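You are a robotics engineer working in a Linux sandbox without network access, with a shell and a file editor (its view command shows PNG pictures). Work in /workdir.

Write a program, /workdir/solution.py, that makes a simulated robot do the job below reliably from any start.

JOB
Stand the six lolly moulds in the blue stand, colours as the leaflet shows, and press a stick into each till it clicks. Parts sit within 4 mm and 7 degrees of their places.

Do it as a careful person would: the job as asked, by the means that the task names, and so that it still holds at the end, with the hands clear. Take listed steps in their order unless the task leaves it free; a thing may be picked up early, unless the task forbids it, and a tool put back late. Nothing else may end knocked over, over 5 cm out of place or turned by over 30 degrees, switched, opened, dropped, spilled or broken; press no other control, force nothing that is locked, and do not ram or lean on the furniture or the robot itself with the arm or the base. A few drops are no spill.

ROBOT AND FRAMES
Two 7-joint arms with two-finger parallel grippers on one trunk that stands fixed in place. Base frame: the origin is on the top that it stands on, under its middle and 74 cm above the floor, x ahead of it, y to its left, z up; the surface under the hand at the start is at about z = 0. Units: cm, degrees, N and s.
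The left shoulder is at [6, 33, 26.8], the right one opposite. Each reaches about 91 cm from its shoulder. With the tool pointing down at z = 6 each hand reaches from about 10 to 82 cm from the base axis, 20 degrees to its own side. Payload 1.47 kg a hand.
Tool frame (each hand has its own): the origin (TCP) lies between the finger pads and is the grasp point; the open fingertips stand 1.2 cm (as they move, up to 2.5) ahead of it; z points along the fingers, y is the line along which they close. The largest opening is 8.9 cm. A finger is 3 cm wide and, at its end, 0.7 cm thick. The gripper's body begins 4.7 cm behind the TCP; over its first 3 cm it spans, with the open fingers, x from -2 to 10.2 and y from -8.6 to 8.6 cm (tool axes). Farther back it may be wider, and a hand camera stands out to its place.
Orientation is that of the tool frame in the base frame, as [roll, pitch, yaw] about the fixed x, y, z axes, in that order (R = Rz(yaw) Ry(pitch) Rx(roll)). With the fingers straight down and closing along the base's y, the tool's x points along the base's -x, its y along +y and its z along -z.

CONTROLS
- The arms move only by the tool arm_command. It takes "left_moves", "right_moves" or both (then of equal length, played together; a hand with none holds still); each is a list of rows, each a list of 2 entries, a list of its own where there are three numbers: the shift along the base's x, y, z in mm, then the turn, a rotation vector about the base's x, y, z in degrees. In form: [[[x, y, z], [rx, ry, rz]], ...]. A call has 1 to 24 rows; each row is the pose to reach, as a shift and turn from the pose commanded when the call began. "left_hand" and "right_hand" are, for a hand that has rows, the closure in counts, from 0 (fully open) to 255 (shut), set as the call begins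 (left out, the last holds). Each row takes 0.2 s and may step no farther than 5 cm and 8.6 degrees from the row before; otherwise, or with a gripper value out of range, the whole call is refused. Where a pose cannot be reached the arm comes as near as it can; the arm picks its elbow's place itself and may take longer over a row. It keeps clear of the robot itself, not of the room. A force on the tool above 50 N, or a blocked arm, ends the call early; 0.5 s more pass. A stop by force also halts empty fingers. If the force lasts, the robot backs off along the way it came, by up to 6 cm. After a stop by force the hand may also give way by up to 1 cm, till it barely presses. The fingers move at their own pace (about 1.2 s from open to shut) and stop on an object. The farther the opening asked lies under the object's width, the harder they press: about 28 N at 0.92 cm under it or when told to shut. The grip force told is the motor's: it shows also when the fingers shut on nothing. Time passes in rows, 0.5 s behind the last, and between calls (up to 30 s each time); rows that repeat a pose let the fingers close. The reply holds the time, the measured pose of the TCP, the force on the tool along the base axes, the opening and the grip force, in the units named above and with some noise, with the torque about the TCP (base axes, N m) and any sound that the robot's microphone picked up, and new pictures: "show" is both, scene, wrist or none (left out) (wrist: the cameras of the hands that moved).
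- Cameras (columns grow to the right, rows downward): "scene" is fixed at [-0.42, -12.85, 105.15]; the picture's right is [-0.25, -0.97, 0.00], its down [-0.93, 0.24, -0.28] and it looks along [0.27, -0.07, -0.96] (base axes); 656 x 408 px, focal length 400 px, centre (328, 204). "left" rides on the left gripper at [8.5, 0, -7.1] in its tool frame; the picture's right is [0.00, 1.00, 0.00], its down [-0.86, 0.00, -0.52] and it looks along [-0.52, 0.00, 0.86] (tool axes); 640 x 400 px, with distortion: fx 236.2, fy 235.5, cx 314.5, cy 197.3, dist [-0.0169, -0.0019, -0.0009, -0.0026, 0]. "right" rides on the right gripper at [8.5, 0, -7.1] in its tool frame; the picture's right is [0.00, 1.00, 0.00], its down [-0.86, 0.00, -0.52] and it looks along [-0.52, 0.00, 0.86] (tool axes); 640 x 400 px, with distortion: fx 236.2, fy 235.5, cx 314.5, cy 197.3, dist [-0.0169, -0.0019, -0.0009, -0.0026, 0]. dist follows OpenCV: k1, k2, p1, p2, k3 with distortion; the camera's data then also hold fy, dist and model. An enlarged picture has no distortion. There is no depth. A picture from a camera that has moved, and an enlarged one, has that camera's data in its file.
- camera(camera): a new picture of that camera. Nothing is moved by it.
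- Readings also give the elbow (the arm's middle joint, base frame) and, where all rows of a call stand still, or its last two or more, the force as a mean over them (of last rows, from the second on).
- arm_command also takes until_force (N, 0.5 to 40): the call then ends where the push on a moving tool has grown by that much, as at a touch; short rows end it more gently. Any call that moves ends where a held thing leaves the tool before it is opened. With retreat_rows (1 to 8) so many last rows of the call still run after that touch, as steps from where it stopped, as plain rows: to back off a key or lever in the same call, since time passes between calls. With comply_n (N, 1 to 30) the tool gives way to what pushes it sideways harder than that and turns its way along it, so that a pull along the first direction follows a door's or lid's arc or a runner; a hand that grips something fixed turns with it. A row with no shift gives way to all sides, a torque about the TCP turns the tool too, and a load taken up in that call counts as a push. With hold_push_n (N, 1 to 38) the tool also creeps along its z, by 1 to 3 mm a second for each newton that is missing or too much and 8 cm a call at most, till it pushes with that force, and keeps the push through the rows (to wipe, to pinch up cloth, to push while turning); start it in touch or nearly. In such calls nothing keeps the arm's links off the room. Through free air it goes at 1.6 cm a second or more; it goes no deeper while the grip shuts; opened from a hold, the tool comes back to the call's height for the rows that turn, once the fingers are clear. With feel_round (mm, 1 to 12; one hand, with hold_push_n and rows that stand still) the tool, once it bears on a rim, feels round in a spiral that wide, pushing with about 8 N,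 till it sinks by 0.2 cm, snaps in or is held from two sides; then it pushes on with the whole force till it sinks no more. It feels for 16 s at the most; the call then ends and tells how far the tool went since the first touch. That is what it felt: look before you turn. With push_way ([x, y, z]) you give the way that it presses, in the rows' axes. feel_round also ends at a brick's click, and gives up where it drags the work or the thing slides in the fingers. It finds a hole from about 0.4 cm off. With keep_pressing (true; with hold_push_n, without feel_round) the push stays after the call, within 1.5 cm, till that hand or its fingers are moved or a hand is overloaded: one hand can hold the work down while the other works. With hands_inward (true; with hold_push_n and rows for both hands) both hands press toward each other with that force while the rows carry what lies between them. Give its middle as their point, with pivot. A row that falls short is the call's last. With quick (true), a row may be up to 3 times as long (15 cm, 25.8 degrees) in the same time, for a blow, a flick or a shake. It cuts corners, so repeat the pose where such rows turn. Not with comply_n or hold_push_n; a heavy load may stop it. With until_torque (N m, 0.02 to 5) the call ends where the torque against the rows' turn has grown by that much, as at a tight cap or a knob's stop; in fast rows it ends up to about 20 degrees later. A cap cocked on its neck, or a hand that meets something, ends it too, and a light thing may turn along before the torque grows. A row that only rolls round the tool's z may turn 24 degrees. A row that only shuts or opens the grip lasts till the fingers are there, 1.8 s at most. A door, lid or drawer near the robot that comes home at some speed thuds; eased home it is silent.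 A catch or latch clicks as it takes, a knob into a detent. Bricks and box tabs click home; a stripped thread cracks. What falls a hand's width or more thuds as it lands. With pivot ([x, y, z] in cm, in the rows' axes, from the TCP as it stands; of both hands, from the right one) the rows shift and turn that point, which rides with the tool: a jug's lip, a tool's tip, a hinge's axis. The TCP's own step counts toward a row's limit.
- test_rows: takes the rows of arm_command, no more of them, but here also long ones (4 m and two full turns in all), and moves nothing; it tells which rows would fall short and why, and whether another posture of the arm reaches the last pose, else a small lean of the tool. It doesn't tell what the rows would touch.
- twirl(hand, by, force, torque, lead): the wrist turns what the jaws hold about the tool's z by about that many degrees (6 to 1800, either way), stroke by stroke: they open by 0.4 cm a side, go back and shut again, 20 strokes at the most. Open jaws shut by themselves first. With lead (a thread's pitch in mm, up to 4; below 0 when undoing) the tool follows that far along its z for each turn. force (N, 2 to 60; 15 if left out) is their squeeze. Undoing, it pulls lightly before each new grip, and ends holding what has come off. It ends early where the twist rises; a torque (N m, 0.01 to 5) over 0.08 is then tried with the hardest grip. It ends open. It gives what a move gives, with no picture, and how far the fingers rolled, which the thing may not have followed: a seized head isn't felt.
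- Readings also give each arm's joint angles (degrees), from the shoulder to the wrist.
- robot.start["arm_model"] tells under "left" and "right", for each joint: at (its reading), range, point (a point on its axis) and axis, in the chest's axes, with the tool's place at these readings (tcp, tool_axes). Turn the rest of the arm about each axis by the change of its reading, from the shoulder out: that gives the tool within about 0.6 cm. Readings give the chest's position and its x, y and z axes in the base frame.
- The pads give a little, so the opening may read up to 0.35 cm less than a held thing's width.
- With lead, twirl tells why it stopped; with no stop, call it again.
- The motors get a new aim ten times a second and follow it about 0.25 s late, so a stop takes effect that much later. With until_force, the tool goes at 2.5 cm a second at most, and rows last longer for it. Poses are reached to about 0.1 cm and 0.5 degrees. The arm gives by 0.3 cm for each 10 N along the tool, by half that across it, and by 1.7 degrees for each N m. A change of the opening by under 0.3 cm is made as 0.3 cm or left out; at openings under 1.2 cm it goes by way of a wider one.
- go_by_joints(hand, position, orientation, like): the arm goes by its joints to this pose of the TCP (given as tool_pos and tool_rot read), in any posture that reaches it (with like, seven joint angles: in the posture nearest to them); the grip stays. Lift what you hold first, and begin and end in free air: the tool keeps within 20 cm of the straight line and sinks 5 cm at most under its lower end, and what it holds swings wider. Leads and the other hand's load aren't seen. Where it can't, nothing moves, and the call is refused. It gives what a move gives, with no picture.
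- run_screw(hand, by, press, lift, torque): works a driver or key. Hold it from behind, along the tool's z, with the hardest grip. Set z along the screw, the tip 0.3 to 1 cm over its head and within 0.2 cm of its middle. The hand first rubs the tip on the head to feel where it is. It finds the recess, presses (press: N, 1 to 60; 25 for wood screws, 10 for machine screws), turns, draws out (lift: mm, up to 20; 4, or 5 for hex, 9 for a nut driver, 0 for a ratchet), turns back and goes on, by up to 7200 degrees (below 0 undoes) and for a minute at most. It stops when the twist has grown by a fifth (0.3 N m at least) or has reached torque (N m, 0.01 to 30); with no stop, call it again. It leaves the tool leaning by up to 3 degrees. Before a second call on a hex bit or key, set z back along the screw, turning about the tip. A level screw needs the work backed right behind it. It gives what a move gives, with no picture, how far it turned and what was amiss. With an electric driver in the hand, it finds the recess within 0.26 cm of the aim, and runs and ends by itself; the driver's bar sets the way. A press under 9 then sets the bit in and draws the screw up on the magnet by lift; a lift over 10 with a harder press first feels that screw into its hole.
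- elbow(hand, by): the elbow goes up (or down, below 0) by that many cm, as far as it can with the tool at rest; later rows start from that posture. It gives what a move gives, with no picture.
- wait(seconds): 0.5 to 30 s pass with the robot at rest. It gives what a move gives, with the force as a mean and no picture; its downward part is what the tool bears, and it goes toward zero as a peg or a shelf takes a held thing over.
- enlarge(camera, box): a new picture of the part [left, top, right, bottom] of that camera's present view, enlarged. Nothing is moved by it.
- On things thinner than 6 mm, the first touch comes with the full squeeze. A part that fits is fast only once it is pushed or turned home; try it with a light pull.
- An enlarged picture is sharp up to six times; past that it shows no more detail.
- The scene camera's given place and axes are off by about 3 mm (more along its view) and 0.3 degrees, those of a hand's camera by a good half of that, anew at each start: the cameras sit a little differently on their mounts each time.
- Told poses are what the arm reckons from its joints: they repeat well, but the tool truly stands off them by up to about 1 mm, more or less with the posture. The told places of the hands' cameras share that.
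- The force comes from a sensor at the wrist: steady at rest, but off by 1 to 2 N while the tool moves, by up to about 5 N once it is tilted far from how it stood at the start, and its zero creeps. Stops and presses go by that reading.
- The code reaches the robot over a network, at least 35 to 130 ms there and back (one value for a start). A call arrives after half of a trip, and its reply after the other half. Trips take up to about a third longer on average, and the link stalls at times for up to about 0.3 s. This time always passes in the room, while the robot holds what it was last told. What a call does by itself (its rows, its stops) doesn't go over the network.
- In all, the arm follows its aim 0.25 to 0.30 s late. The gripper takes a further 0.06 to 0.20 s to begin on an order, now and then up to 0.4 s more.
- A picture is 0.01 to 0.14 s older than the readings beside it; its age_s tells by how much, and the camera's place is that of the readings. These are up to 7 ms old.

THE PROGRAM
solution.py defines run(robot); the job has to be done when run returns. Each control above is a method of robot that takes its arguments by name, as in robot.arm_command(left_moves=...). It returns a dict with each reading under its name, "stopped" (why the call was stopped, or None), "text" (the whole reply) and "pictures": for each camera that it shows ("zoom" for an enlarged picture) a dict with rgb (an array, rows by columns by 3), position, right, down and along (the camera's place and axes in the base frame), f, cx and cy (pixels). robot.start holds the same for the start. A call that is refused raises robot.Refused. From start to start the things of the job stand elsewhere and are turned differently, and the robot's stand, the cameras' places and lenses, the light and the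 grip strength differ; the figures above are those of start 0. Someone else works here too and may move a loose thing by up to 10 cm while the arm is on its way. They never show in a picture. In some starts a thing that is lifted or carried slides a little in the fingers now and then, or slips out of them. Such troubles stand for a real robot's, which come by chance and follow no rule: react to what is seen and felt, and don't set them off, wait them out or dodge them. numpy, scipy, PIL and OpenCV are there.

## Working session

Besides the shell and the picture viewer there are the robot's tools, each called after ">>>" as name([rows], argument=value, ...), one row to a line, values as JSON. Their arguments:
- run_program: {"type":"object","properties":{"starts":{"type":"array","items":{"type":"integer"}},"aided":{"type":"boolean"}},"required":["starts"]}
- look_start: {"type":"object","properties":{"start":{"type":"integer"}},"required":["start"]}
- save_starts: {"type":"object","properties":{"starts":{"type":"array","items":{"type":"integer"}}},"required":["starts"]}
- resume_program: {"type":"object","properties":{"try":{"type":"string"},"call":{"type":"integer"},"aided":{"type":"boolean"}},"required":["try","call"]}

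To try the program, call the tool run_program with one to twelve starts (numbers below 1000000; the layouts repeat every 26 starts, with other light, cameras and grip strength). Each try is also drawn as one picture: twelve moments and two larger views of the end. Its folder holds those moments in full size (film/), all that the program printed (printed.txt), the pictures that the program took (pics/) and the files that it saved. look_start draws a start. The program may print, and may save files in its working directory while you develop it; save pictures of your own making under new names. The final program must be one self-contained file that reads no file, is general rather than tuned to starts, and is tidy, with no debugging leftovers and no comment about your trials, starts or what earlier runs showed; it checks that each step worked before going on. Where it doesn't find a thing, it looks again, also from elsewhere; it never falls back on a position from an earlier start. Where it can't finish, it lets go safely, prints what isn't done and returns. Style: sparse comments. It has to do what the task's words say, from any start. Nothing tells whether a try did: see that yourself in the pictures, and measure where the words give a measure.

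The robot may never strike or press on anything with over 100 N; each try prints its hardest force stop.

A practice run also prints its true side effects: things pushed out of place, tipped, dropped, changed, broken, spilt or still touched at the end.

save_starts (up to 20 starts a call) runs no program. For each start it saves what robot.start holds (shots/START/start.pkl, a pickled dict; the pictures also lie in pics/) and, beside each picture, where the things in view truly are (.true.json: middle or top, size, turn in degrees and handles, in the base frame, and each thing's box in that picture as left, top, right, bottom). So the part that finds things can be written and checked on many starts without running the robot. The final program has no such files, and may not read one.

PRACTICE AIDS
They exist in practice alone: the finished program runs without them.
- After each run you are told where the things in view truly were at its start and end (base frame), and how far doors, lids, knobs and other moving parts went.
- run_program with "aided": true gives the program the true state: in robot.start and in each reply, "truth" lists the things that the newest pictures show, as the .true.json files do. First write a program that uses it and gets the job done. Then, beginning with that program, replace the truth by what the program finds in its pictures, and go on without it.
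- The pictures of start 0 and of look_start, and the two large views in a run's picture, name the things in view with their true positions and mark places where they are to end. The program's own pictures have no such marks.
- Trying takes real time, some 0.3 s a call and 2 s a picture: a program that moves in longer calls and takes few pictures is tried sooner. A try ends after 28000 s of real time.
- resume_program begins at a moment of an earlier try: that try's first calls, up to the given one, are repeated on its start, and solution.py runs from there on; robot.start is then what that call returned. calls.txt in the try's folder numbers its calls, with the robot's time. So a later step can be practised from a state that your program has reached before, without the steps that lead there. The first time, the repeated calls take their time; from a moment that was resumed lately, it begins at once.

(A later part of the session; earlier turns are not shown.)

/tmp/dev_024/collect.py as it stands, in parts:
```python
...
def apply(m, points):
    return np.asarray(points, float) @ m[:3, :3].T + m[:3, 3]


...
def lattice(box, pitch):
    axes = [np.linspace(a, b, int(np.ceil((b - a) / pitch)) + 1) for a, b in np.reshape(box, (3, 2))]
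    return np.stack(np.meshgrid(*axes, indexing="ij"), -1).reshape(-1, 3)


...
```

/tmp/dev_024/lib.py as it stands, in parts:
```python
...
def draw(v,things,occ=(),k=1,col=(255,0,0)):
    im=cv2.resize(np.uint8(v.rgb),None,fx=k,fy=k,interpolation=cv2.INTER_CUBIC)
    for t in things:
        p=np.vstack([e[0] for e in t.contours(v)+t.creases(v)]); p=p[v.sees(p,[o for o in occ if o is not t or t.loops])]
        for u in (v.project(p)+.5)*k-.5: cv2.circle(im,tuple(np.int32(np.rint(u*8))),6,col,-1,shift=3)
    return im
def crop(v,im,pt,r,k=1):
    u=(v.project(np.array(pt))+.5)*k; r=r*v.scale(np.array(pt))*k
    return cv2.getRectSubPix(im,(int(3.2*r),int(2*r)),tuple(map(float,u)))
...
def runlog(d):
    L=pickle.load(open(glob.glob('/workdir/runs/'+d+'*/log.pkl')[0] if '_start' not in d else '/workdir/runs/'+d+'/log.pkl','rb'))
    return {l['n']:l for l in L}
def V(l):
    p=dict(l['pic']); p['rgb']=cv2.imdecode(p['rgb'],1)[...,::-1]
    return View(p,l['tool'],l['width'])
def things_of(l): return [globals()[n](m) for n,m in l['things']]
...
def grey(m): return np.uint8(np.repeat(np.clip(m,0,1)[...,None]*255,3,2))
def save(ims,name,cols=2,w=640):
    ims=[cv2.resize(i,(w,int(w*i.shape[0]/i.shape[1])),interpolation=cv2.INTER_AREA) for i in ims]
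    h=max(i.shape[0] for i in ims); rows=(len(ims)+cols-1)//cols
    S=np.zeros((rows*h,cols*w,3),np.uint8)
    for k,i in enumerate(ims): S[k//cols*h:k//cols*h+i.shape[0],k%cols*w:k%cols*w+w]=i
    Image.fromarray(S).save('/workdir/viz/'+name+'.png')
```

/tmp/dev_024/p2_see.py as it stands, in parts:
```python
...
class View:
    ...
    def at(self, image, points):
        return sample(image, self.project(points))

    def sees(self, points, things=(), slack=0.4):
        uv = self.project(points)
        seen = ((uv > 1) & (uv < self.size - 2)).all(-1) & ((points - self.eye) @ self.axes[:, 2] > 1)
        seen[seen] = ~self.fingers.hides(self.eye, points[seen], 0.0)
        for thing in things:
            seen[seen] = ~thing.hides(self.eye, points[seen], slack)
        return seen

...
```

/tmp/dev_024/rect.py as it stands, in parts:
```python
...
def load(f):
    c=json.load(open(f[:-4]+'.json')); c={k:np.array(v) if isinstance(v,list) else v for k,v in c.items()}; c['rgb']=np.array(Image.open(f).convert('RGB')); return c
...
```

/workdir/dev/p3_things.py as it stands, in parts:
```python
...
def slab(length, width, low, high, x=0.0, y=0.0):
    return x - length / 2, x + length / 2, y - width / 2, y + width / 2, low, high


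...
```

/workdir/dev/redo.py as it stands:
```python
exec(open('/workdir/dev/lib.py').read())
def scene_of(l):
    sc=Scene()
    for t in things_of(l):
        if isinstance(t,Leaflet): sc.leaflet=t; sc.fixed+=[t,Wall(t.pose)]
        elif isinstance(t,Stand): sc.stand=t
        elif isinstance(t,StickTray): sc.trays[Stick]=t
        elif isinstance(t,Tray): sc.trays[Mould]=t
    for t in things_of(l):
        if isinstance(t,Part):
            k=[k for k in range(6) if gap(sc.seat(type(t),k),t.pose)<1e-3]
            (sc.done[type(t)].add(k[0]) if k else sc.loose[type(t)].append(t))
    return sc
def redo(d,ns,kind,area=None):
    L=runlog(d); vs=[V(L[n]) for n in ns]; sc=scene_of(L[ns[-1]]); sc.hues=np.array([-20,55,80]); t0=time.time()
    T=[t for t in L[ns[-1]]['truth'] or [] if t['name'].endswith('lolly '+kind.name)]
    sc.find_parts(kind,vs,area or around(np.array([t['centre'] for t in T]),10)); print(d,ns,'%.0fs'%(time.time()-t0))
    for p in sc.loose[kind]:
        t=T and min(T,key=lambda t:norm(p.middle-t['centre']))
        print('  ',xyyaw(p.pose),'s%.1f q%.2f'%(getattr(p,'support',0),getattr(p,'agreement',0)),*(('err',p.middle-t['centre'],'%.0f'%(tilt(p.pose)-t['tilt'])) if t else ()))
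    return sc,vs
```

View /workdir/viz/a.png

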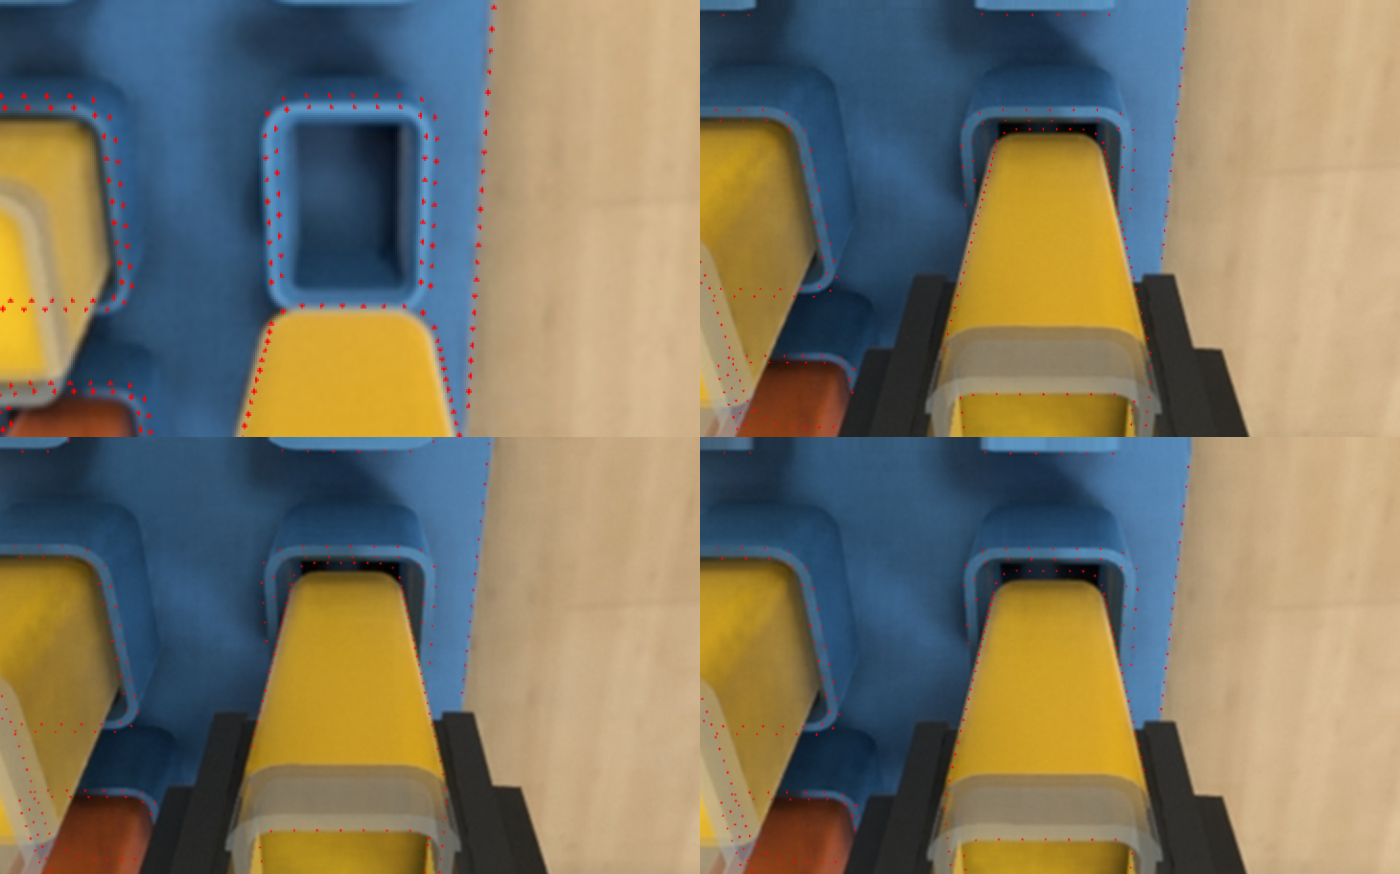

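```bash
cd /workdir && grep -n -B14 -A34 "#301 right uf" runs/025_start43/log.txt | cut -c1-190; grep -E "^#(29[6-9]|30[0-2]|32[0-3]|34[3-6]) " runs/025_start43/moves.txt
```

```text
118-#259 closed left blade 0.3 open 2.0 cost 0.66 room 1.00 w 0.33 (29.87 1.94 14.62 y10 t139.8) j [92, -28, -45, 163, 46, 8, 12]
119-#272 held left blade d [ 0.19 -0.04 -0.24] [-0.2 -3.3  0.1]  1 St0.56
120-#275 closed right top 1.2 open 2.8 cost 1.10 room 1.00 w 1.18 (32.14 -4.87 13.40 y58 t118.0) j [59, -4, -40, 153, 79, 60, -120]
121-#285 held right top d [-0.05 -0.04 -0.05] [-0.  -1.6  0.3]  1 St0.52
122-#285 stand True (34.12 -32.13 0.10 y-20 t0.1) St0.46
123-#285 seat mould 3 [ 0.07  0.04 -0.01]  Mo0.36
124-#285 aim 3 (26.76 -33.19 12.39 y-20 t159.2) 
125-   #288 right uf 4 row 8 :  [] [26.8, -33.16, 12.88] [-0.2, 0.0, 1.2] w 1.18
126-   #289 right uf 13 row 8 :  [] [26.87, -33.14, 12.9] [-0.4, 0.0, 1.8] w 1.18
127-   #293 right uf 24 row 10 :  ['heard: snap'] [26.79, -33.17, 12.77] [0.1, 0.1, 1.0] w 1.18
128-#296 stand True (34.11 -32.07 0.11 y-20 t0.1) St0.51
129-#296 seat stick 3 [-0.03  0.06 -0.01]  St0.29
130-#296 ======== done stick 3 True clock 536.8
131-#299 follow stick True (27.72 -62.11 2.25 y15 t109.1)  sup 18.1 left 0.0 St0.47 St0.44
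132:   #301 right uf 6 row 10 :  [] [27.78, -62.75, 8.16] [-0.7, -0.4, 2.1] w 6.73
133-Setback: the fingers met something on their way to the stick.
134-#316 found stick [  9.19  39.52 -73.33 -42.04] 
135-     (21.51 -54.86 1.61 y16 t109.3) s21.6 q0.45  
136-     (27.81 -62.27 2.10 y14 t109.2) s20.6 q0.42 
137-#320 follow stick True (27.75 -62.19 2.18 y15 t109.2)  sup 18.1 left 0.0 St0.47 St0.41
138-   #322 right uf 6 row 7 :  [] [28.77, -65.74, 8.67] [-0.9, -0.2, 2.0] w 3.85
139-Setback: the fingers met something on their way to the stick.
140-#339 found stick [  9.22  39.54 -73.42 -42.04] 
141-     (21.48 -54.86 1.61 y16 t108.9) s21.5 q0.36  
142-     (27.78 -62.29 2.10 y15 t109.2) s20.6 q0.37 
143-#343 follow stick True (27.76 -62.32 2.21 y15 t109.6)  sup 20.0 left 0.0 St0.39 St0.45
144-   #345 right uf 6 row 16 :  [] [26.92, -59.0, 4.55] [-1.3, 0.0, 0.8] w 2.81
145-#347 closed right blade 1.15 open 2.8 cost 0.80 room 0.90 w 1.15 (26.87 -58.94 4.70 y-75 t175.4) j [-51, -1, 0, 153, 3, 32, 20]
146-#354 held right blade d [-0.14 -0.02  0.35] [0.  1.9 0.2]  1 St0.61
147-#357 closed left top 2.2 open 3.8 cost 1.70 room 1.00 w 2.15 (31.93 3.35 14.52 y90 t140.3) j [-3, -22, 41, 155, 79, 45, 66]
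148-#367 held left top d [ 0.08 -0.02 -0.05] [-0.1 -2.2 -0.4]  1 St0.65
149-#367 stand True (34.14 -31.95 0.09 y-20 t0.1) St0.55
150-#367 seat mould 4 [-0.04 -0.03 -0.01]  Mo0.50
151-#367 aim 4 (33.02 -34.89 12.35 y-110 t156.0) 
152-   #370 left uf 4 row 16 :  [] [33.07, -34.9, 12.28] [-0.1, 0.1, 1.4] w 2.15
153-   #371 left uf 13 row 15 :  ['heard: snap'] [33.02, -34.94, 12.15] [-0.1, -0.5, 0.8] w 2.15
154-#374 stand True (34.07 -32.05 0.16 y-20 t0.2) St0.49
155-#374 seat stick 4 [-0.02  0.03 -0.01]  St0.58
156-#374 ======== done stick 4 True clock 683.4
157-#380 follow stick True (21.46 -54.82 1.69 y15 t109.3)  sup 20.3 left 0.0 St0.42
158-#383 closed right flange 5.0 open 6.7 cost 0.40 room 1.00 w 5.0 (21.67 -55.21 3.64 y-74 t176.0) j [-49, -10, -6, 166, 2, 27, 16]
159-#390 held right flange d [-0.11  0.12  0.15] [-0.8 -0.4 -0.4]  1 St0.63
160-#393 closed left blade 0.3 open 2.0 cost 0.50 room 1.00 w 0.33 (29.37 1.25 13.95 y11 t137.9) j [39, -16, 7, 158, 82, 29, -11]
161-#403 held left blade d [ 0.   -0.1  -0.39] [-0.5 -1.6  0.6]  1 St0.63
162-#406 closed right top 1.2 open 2.8 cost 0.00 room 1.00 w 1.18 (32.82 -3.89 14.88 y55 t116.3) j [17, -4, 2, 152, 83, 63, -120]
163-#415 held right top d [ 0.   -0.01 -0.09] [-0.2 -0.3 -0.2]  1 St0.53
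164-#415 stand True (34.14 -32.12 0.16 y-20 t0.1) St0.48
165-#415 seat mould 5 [ 0.01 -0.02 -0.  ]  Mo0.38
166-#415 aim 5 (39.68 -38.00 12.00 y-20 t179.6) 
#298 right 10 [27.74, -63.09, 11.82] [-179.1, 4.0, -74.5] j[-40, -7, -16, 143, 0, 47, 19] el[6, -35, 56] w6.7 F[-0.1, 0.0, 0.6]
#300 right 2 [27.79, -62.92, 11.78] [-179.2, 3.9, -75.6] j[-40, -7, -15, 144, 0, 47, 20] el[6, -35, 56] w6.7 F[0.0, 0.1, 0.5]
#301 right 16 [27.78, -62.75, 8.16] [-179.0, 3.9, -75.6] j[-39, -2, -16, 146, 3, 40, 19] el[8, -37, 56] w6.73 F[-0.7, -0.4, 2.1]
#302 right 2 [27.89, -62.93, 11.79] [-179.7, 4.3, -75.4] j[-39, -6, -15, 143, 0, 47, 21] el[6, -35, 57] w6.7 F[0.1, 0.0, 0.3]
#321 right 2 [28.76, -65.83, 10.94] [-180.0, 4.2, -74.9] j[-22, 0, -34, 138, 2, 46, 18] el[9, -37, 56] w3.85 F[0.0, 0.0, 0.5]
#322 right 16 [28.77, -65.74, 8.67] [-179.9, 4.2, -74.9] j[-22, 3, -34, 139, 5, 42, 15] el[10, -38, 56] w3.85 F[-0.9, -0.2, 2.0]
#323 right 1 [28.61, -65.86, 10.95] [179.9, 4.2, -75.5] j[-22, 0, -34, 138, 2, 46, 18] el[9, -37, 56] w3.85 F[-0.4, -0.3, 0.3]
#344 right 2 [27.05, -59.56, 12.12] [179.9, 4.8, -75.2] j[-52, -12, 0, 148, 2, 48, 21] el[5, -32, 56] w2.81 F[-0.1, 0.2, 0.5]
#345 right 16 [26.92, -59.0, 4.55] [179.9, 4.8, -75.2] j[-51, -1, 0, 153, 3, 33, 20] el[9, -37, 56] w2.81 F[-1.3, 0.0, 0.8]
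#346 right 1 [26.94, -58.98, 4.68] [179.9, 4.7, -75.2] j[-51, -2, 0, 153, 3, 33, 21] el[9, -36, 56] w2.81 F[0.0, 0.0, 0.3]
```

```bash
cd /workdir && cat > /tmp/t1.py <<'E'
exec(open('/workdir/dev/redo.py').read())
L=runlog('025_start43')
ims=[]
print(list(L))
for n in [n for n in L if 296<=n<=346]:
    v=V(L[n]); T=things_of(L[n])
    ims.append(crop(v,draw(v,[t for t in T if isinstance(t,(Stick,StickTray))],T,1),[28.5,-61,3],7,1))
    cv2.putText(ims[-1],str(n),(5,40),0,1.5,(0,0,0),3)
save(ims,'a',4,380)
E
python /tmp/t1.py
```

```text
[6, 10, 16, 19, 22, 25, 29, 34, 37, 40, 43, 48, 51, 55, 60, 67, 73, 80, 88, 91, 95, 101, 104, 111, 117, 121, 131, 134, 137, 141, 149, 155, 159, 167, 173, 177, 185, 191, 194, 201, 208, 211, 218, 225, 228, 235, 242, 245, 256, 272, 285, 296, 299, 305, 309, 312, 316, 320, 327, 331, 334, 339, 343, 354, 367, 374, 380, 390, 403, 415, 422]
```

View /workdir/viz/a.png

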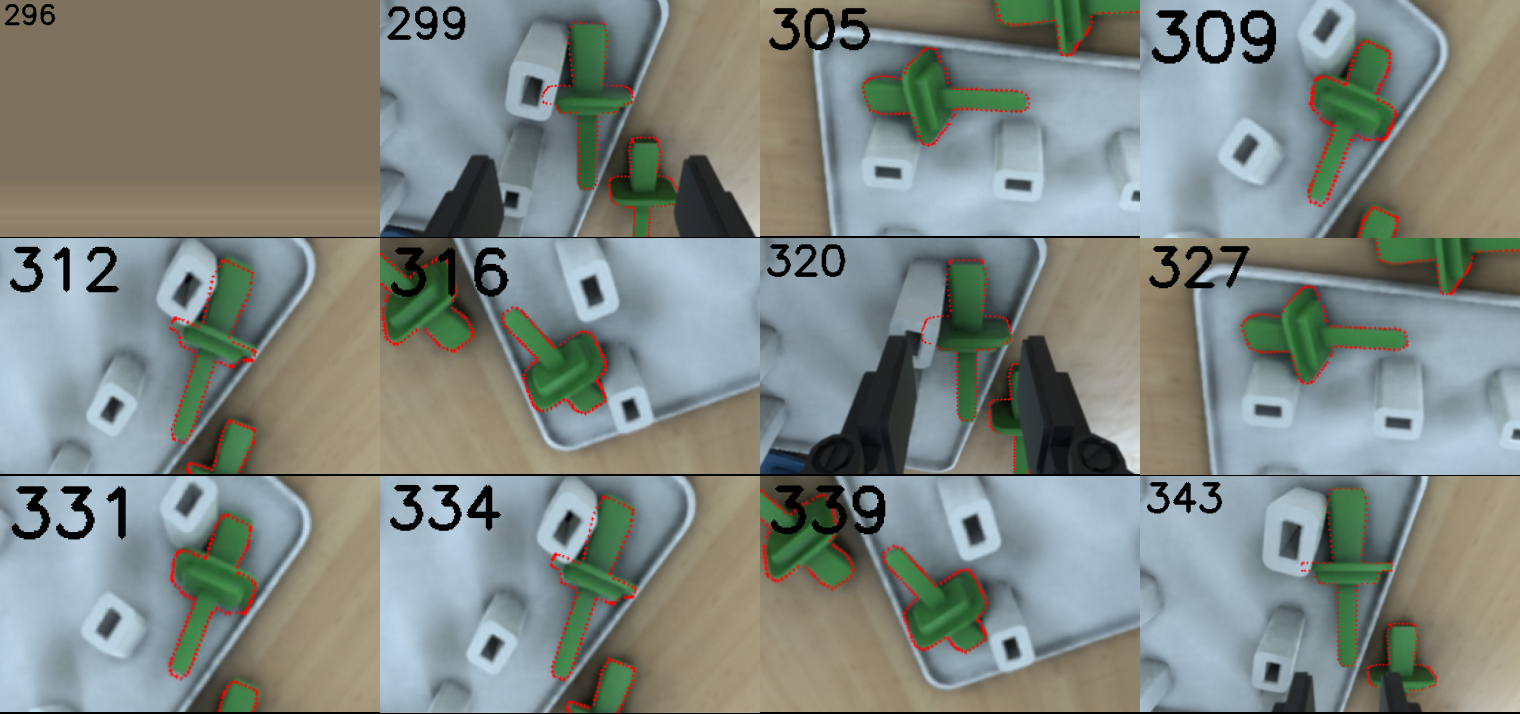

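```bash
cd /workdir && cat > /tmp/t1.py <<'E'
exec(open('/workdir/dev/redo.py').read())
import glob
for d in sorted(glob.glob('runs/025_*')+glob.glob('runs/019_*')+glob.glob('runs/02[014]_*')):
    L=runlog(d[5:]); ns=list(L)
    first={k:next((n for n in ns if any(t[0]==k for t in L[n]['things'])),None) for k in ('Tray','StickTray')}
    print(d,first,end='; ')
print()
L=runlog('025_start43')
ims=[]
for n in (6,10,16,19,22,25,34,37,40,43,48,51,55,60):
    v=V(L[n]); T=things_of(L[n])
    if n in (16,19,43,48,51,55): ims+= [draw(v,[t for t in T if isinstance(t,(Stick,Tray))],T,1), grey(v.maps['pale'])]
save(ims,'a',4,380)
E
python /tmp/t1.py; head -20 runs/025_start43/log.txt
```

```text
runs/019_start15 {'Tray': 42, 'StickTray': 59}; runs/019_start20 {'Tray': 41, 'StickTray': 56}; runs/019_start24 {'Tray': 42, 'StickTray': 59}; runs/019_start27 {'Tray': 42, 'StickTray': 59}; runs/019_start29 {'Tray': 42, 'StickTray': 60}; runs/019_start30 {'Tray': 42, 'StickTray': 58}; runs/019_start32 {'Tray': 42, 'StickTray': 58}; runs/019_start33 {'Tray': 42, 'StickTray': 60}; runs/020_start1 {'Tray': 42, 'StickTray': 59}; runs/020_start15 {'Tray': 42, 'StickTray': 59}; runs/020_start2 {'Tray': 43, 'StickTray': 60}; runs/020_start20 {'Tray': 41, 'StickTray': 56}; runs/020_start3 {'Tray': 42, 'StickTray': 60}; runs/020_start4 {'Tray': 43, 'StickTray': 59}; runs/021_start10 {'Tray': 42, 'StickTray': 59}; runs/021_start11 {'Tray': 42, 'StickTray': 59}; runs/021_start5 {'Tray': 42, 'StickTray': 58}; runs/021_start6 {'Tray': 42, 'StickTray': 58}; runs/021_start7 {'Tray': 42, 'StickTray': 60}; runs/021_start9 {'Tray': 42, 'StickTray': 59}; runs/024_start0 {'Tray': 42, 'StickTray': 61}; runs/024_start12 {'Tray': 42, 'StickTray': 59}; runs/024_start13 {'Tray': 46, 'StickTray': 64}; runs/024_start14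 {'Tray': 43, 'StickTray': 61}; runs/024_start25 {'Tray': 42, 'StickTray': 57}; runs/024_start8 {'Tray': 42, 'StickTray': 60}; runs/025_start34 {'Tray': 43, 'StickTray': 61}; runs/025_start35 {'Tray': 42, 'StickTray': 58}; runs/025_start36 {'Tray': 42, 'StickTray': 57}; runs/025_start37 {'Tray': 42, 'StickTray': 59}; runs/025_start38 {'Tray': 43, 'StickTray': 61}; runs/025_start40 {'Tray': 42, 'StickTray': 60}; runs/025_start41 {'Tray': 42, 'StickTray': 59}; runs/025_start42 {'Tray': 42, 'StickTray': 59}; runs/025_start43 {'Tray': None, 'StickTray': None}; runs/025_start44 {'Tray': 42, 'StickTray': 59}; runs/025_start45 {'Tray': 42, 'StickTray': 58}; runs/025_start46 {'Tray': 42, 'StickTray': 58}; 
#40 found mould [  8.8  56.8 -25.6  20. ] 
     (21.14 -5.10 -0.20 y83 t0.1) s14.9 q0.36 53.716835 
     (40.54 6.80 0.34 y-67 t0.2) s11.9 q0.35 -29.102854 
     (38.05 -10.58 0.29 y98 t0.0) s11.1 q0.34 -28.90736 
     (42.05 -0.36 0.39 y-87 t0.1) s9.5 q0.40 56.024384 
     (44.52 -8.99 0.16 y-13 t0.2) s9.5 q0.37 84.00942 
     (30.15 -2.77 0.35 y111 t0.3) s5.5 q0.33 84.14651
#55 found stick [ 10.   53.2 -74.8 -34. ] 
     (21.49 -54.90 1.57 y16 t109.0) s21.9 q0.42  
     (40.93 -48.94 6.65 y75 t1.6) s19.1 q0.45  
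     (30.86 -49.01 6.63 y-90 t1.1) s18.4 q0.46  
     (40.85 -56.58 6.69 y90 t0.6) s19.2 q0.43  
     (34.31 -54.42 2.11 y160 t109.4) s18.8 q0.42  
     (27.77 -62.14 2.12 y15 t109.3) s17.8 q0.39 
#60 follow mould True (41.98 -0.29 0.39 y-85 t0.1)  sup 12.4 left 0.0 Mo0.39 Mo0.28 Mo0.43 Mo0.41 Mo0.41
#63 closed left top 3.1 open 4.9 cost 0.00 room 1.00 w 3.03 (41.97 -0.25 7.57 y-85 t179.8) j [54, 16, -12, 123, 5, 40, -45]
#67 held left top d [ 0.1  -0.05  0.01] [-0.2 -0.  -0.1]  1 Mo0.45
#67 stand True (33.97 -31.89 -0.12 y-20 t0.1) St0.49
#67 aim 0 (28.31 -26.09 7.90 y-20 t179.8) 
   #70 left uf 4 row 15 :  [] [28.32, -26.15, 7.89] [0.2, -0.6, 0.7] w 3.03
```

View /workdir/viz/a.png

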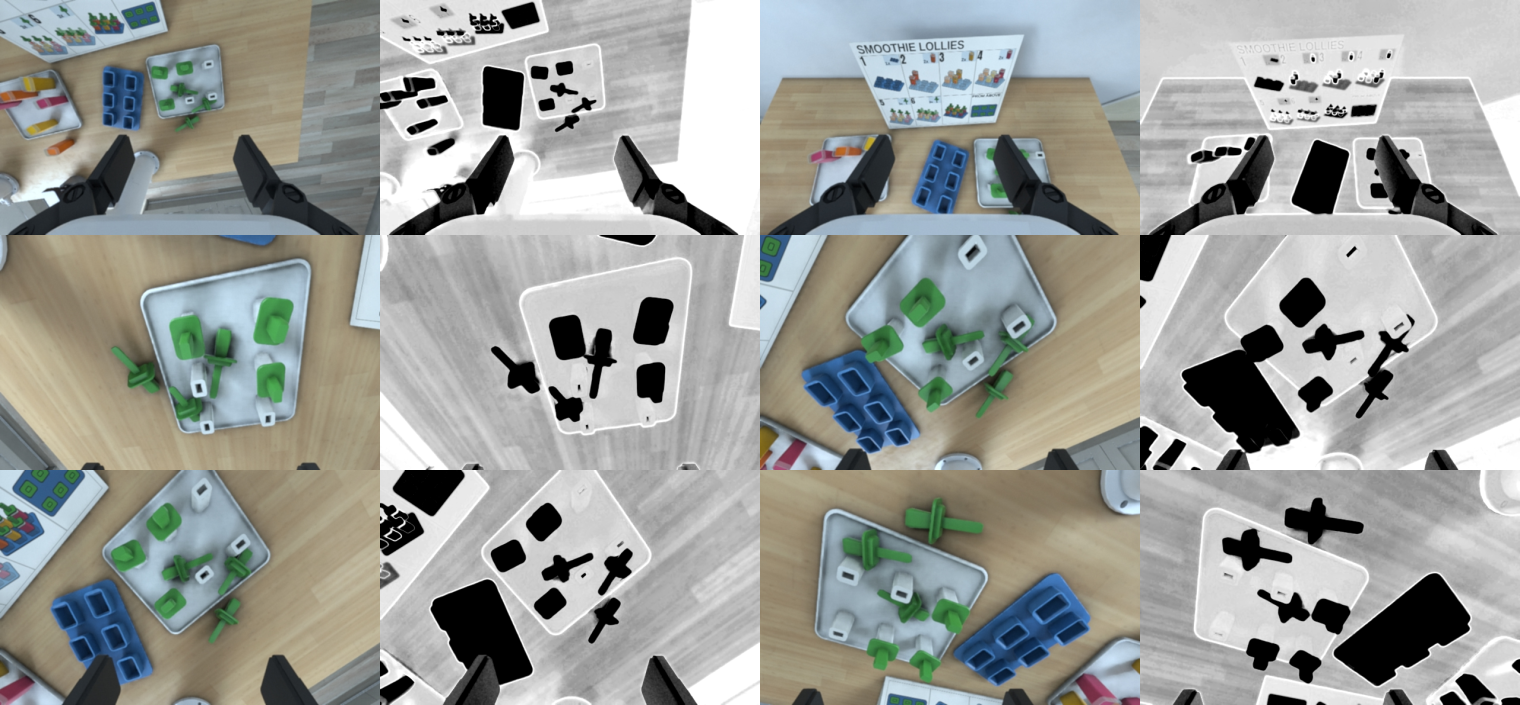

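```bash
cd /workdir && ls shots | wc -l; ls shots | sort -n | tr '\n' ' '; ls shots/0 shots/0/pics; cat dev/data.py | head -40; cat dev/mkworlds.py | head -50
```

```text
26
0 1 2 3 4 5 6 7 8 9 10 11 12 13 14 15 16 17 18 19 20 21 22 23 24 25 shots/0:
pics
start.pkl

shots/0/pics:
000_left.json
000_left.png
000_left.true.json
000_right.json
000_right.png
000_right.true.json
000_scene.json
000_scene.png
000_scene.true.json
import pickle,glob,re,sys,numpy as np,cv2
sys.path.insert(0,'/workdir/dev')
FILES={int(re.search(r'start(\d+)',f).group(1)):f for f in sorted(glob.glob('/workdir/runs/009_*/data.pkl')+glob.glob('/workdir/runs/010_*/data.pkl'))}
def undist(p):
    p=dict(p)
    for k in ('position','right','down','along'): p[k]=np.array(p[k],float)
    if 'dist' in p and p['dist'] is not None:
        K=np.array([[p['f'],0,p['cx']-.5],[0,p['fy'],p['cy']-.5],[0,0,1]]); K2=K.copy(); K2[1,1]=p['f']
        p['rgb']=cv2.undistort(p['rgb'],K,np.array(p['dist']),None,K2)[:345]
        del p['dist'],p['fy']
    return p
def get(s):
    d=pickle.load(open(FILES[s],'rb'))
    for l in d['log']: l['pic']=undist(l['pic'])
    return d
def named(d,n): return [t for t in d['truth'] if n in t['name']]
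exec(open('/workdir/dev/lib.py').read())
W={}
for s in FILES:
    d=get(s); sc=Scene(); t0=time.time()
    ok=sc.find_fixtures(views(d,'far'))
    for kind,tag in ((Mould,'moulds'),(Stick,'sticks')):
        T=np.array([t['centre'] for t in named(d,'lolly '+kind.name)]); v=views(d,tag)
        sc.follow_fixtures(kind,v,list(T)); sc.find_parts(kind,v,around(T,12))
    fl=sc.learn_flavours()
    err=[max(min(norm(apply(p.pose,(0,0,-.85) if k is Stick else (0,0,4))-t['centre']) for p in sc.loose[k]) for t in named(d,'lolly '+k.name)) for k in (Mould,Stick)]
    print(s,ok,fl,np.sort([m.shade for m in sc.loose[Mould]]).round(),len(sc.trays),[len(v) for v in sc.loose.values()],np.round(err,2),'%.0fs'%(time.time()-t0),flush=True)
    W[s%26]=dict(leaflet=sc.leaflet.pose,stand=sc.stand.pose,trays={k.name:t.pose for k,t in sc.trays.items()},moulds=[(m.pose,m.shade) for m in sc.loose[Mould]],sticks=[m.pose for m in sc.loose[Stick]])
pickle.dump(W,open('/workdir/dev/worlds.pkl','wb'))
```

```bash
cd /workdir && cat > /tmp/wb.py <<'E'
exec(open('/workdir/dev/redo.py').read())
import glob
def med(v,pts,T):
    pts=pts[v.sees(pts,T)]
    if len(pts)<5: return np.full(3,np.nan)
    c=v.at(v.chroma,pts); return np.r_[np.median(c,0),np.median(v.at(v.rgb,pts)[:,1])]
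rows=[]
for d in sorted(glob.glob('runs/025_*')+glob.glob('runs/019_*')+glob.glob('runs/02[014]_*')):
    L=runlog(d[5:]); ns=list(L); T=things_of(L[ns[16]])
    for hand in ('left','right'):
        vs=[V(L[n]) for n in ns[:6] if L[n]['hand']==hand]
        body=np.mean([np.r_[np.median(v.chroma[-25:-5,220:420].reshape(-1,2),0),np.median(v.rgb[-25:-5,220:420,1])] for v in vs],0)
        tab=np.nanmean([med(v,lattice((12,48,-44,-15,0,0),1),T) for v in vs],0)
        tr=[t for t in T if isinstance(t,Tray)]
        tray=np.nanmean([med(v,np.vstack([apply(t.pose,lattice(slab(22,19,.5,.5),1)) for t in tr]),T) for v in vs],0) if tr else np.full(3,np.nan)
        rows.append(np.r_[body,tab,tray]); print(d[5:],hand[0],'body',body,'table',tab,'tray',tray) if '025' in d else 0
rows=np.array(rows); print(vs[0].rgb.shape)
for n,r in (('body',rows[:,:3]),('table',rows[:,3:6]),('tray',rows[:,6:]),('table-body',rows[:,3:6]-rows[:,:3]),('tray-body',rows[:,6:]-rows[:,:3]),('table-tray',rows[:,3:6]-rows[:,6:])):
    print(n,np.nanmean(r,0),np.nanstd(r,0),np.nanmin(r,0),np.nanmax(r,0))
E
python /tmp/wb.py 2>/dev/null
```

```text
025_start34 l body [ -0.06  -0.04 157.  ] table [  0.12   0.22 115.52] tray [ -0.03  -0.01 140.49]
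025_start34 r body [ -0.05  -0.04 157.75] table [  0.13   0.21 113.02] tray [ -0.03  -0.01 155.11]
025_start35 l body [  0.     0.03 209.5 ] table [  0.17   0.25 178.72] tray [  0.02   0.05 194.4 ]
025_start35 r body [ -0.02   0.02 182.25] table [  0.15   0.25 158.41] tray [ -0.01   0.04 193.84]
025_start36 l body [  0.02   0.04 239.5 ] table [  0.2    0.28 199.42] tray [  0.04   0.07 238.8 ]
025_start36 r body [  0.02   0.04 157.5 ] table [  0.2    0.3  128.48] tray [  0.02   0.07 178.53]
025_start37 l body [  0.04   0.04 184.  ] table [  0.19   0.27 144.91] tray [  0.04   0.05 152.26]
025_start37 r body [  0.07   0.06 162.75] table [  0.25   0.32 145.56] tray [  0.09   0.08 163.91]
025_start38 l body [ -0.02  -0.02 154.5 ] table [  0.15   0.23 122.72] tray [ -0.02  -0.01 150.38]
025_start38 r body [ -0.02   0.   170.25] table [  0.15   0.25 149.63] tray [ -0.02   0.02 190.36]
025_start40 l body [  0.09   0.04 198.5 ] table [  0.26   0.29 136.61] tray [  0.12   0.08 161.17]
025_start40 r body [  0.01   0.02 190.5 ] table [  0.19   0.28 154.88] tray [  0.04   0.05 179.9 ]
025_start41 l body [ -0.01  -0.06 140.5 ] table [  0.18   0.19 106.91] tray [  0.04  -0.03 110.93]
025_start41 r body [  0.06   0.03 135.75] table [  0.24   0.28 100.97] tray [  0.09   0.07 118.82]
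025_start42 l body [  0.04   0.1  163.5 ] table [  0.22   0.36 138.33] tray [  0.08   0.13 158.72]
025_start42 r body [  0.05   0.08 121.5 ] table [  0.25   0.35 101.06] tray [  0.09   0.12 127.4 ]
025_start43 l body [ -0.   -0.  181.5] table [  0.17   0.25 142.65] tray [nan nan nan]
025_start43 r body [ -0.12  -0.09 171.75] table [  0.05   0.15 134.65] tray [nan nan nan]
025_start44 l body [ -0.01  -0.02 159.  ] table [  0.16   0.24 121.27] tray [  0.01   0.01 128.55]
025_start44 r body [ -0.01   0.03 171.75] table [  0.16   0.29 133.15] tray [  0.01   0.07 150.01]
025_start45 l body [  0.09   0.06 207.5 ] table [  0.24   0.29 168.39] tray [  0.1    0.06 187.84]
025_start45 r body [  0.03   0.04 183.5 ] table [  0.2    0.28 153.35] tray [  0.05   0.06 178.06]
025_start46 l body [ -0.05   0.   163.  ] table [  0.13   0.25 143.88] tray [ -0.02   0.04 157.33]
025_start46 r body [  0.02   0.05 138.25] table [  0.17   0.27 115.1 ] tray [  0.02   0.06 147.07]
(397, 640, 3)
body [  0.01   0.01 170.51] [ 0.04  0.04 21.  ] [ -0.12  -0.09 121.5 ] [  0.09   0.1  239.5 ]
table [  0.18   0.26 135.56] [ 0.04  0.04 20.21] [  0.05   0.15 100.97] [  0.26   0.36 199.42]
tray [  0.03   0.04 158.64] [ 0.03  0.03 24.35] [ -0.04  -0.03 110.93] [  0.12   0.13 238.8 ]
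table-body [  0.17   0.25 -34.95] [ 0.02  0.02 10.08] [  0.07   0.12 -62.37] [  0.21   0.27 -15.07]
tray-body [  0.02   0.02 -11.71] [ 0.01  0.01 13.2 ] [ -0.02  -0.   -37.33] [ 0.06  0.04 21.03]
table-tray [  0.15   0.22 -23.16] [ 0.01  0.02 10.21] [  0.08   0.1  -50.05] [ 0.18  0.24 -0.42]
```

```bash
cd /workdir && cat > /tmp/wb2.py <<'E'
exec(open('/workdir/dev/redo.py').read())
ims=[]
def cast(rgb):
    c=np.log(np.median(rgb[-25:-5,220:420].reshape(-1,3),0)); return np.r_[c[:2]-c[1:],np.exp(c[1])]
D=[]
for s in sorted(FILES):
    if s>25: continue
    st=pickle.load(open(f'shots/{s}/start.pkl','rb')); d=pickle.load(open(FILES[s],'rb'))
    for h in ('left','right'):
        a=cast(st['pictures'][h]['rgb']); b=np.array([cast(l['pic']['rgb']) for l in d['log'] if l['tag']=='far' and l['hand']==h])
        D.append(np.r_[a,b.mean(0)-a,b.std(0)])
        if s in (0,5,13,17): ims.append(st['pictures'][h]['rgb'].copy()); cv2.rectangle(ims[-1],(220,375),(420,395),(255,0,0))
D=np.array(D); print(D.mean(0),D.std(0),D.min(0),D.max(0),sep='\n')
save(ims,'a',4,380)
E
python /tmp/wb2.py
```

```text
[  0.04   0.04 175.23  -0.02  -0.01 -13.58   0.01   0.01   9.02]
[ 0.04  0.04 27.76  0.03  0.03 23.23  0.01  0.02  5.38]
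[ -0.06  -0.02 106.    -0.08  -0.07 -82.25   0.     0.     0.  ]
[  0.16   0.17 255.     0.08   0.13  27.5    0.07   0.1   24.  ]
```

View /workdir/viz/a.png

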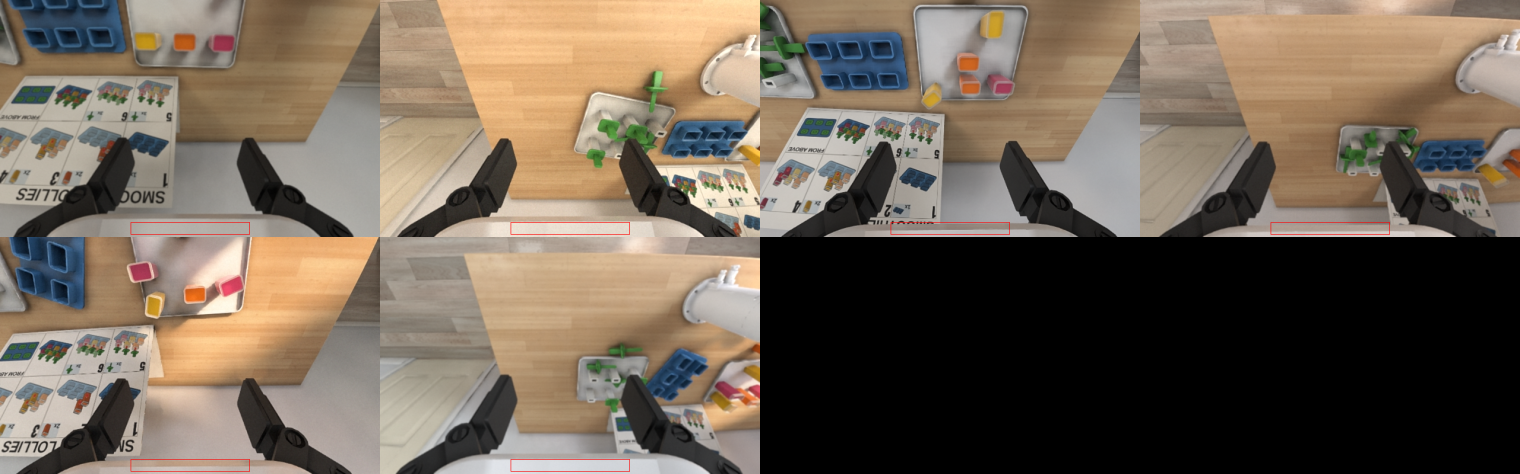

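```bash
cd /workdir && cat > /tmp/wb.py <<'E'
exec(open('/workdir/dev/redo.py').read())
import glob
def med(v,pts,T):
    pts=pts[v.sees(pts,T)]
    return v.at(v.chroma,pts)
rows=[];ims=[]
for d in sorted(glob.glob('runs/025_*')+glob.glob('runs/019_*')+glob.glob('runs/02[014]_*')):
    L=runlog(d[5:]); ns=list(L); T=things_of(L[ns[16]]); tr=[t for t in T if isinstance(t,Tray)]
    if not tr: continue
    for hand in ('left','right'):
        vs=[V(L[n]) for n in ns[:6] if L[n]['hand']==hand]
        ims.append(np.uint8(vs[0].rgb[-60:,120:520]))
        tray=np.median(np.vstack([med(v,np.vstack([apply(t.pose,lattice(slab(22,19,.5,.5),1)) for t in tr]),T) for v in vs]),0)
        out=[]
        for a,b in ((-25,-5),(-10,-2)):
            c=np.log(np.median([v.rgb[a:b,250:390] for v in vs],axis=(0,1,2))+8); out+=list(tray-(c[:2]-c[1:]))
        # fingers
        f=np.vstack([v.at(v.rgb,apply(v.tool,lattice((1.5,1.5,s*4.55,s*5.1,-2,0.8)[:2]+tuple(sorted((s*4.55,s*5.1)))+(-2,.8),.2))) for v in vs for s in (1,-1)])
        c=np.log(np.median(f,0)); out+=list(tray-(c[:2]-c[1:]))
        rows.append(out+list(tray))
rows=np.array(rows); print(rows.mean(0),rows.std(0),rows.min(0),rows.max(0),sep='\n')
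save(ims,'a',6,250)
E
python /tmp/wb.py 2>&1 | tail
```

```text
[ 0.02  0.02  0.02  0.03 -0.   -0.01  0.03  0.04]
[0.02 0.01 0.01 0.01 0.02 0.02 0.03 0.03]
[-0.03 -0.01 -0.01 -0.   -0.05 -0.07 -0.04 -0.03]
[0.06 0.05 0.07 0.06 0.04 0.04 0.11 0.13]
```

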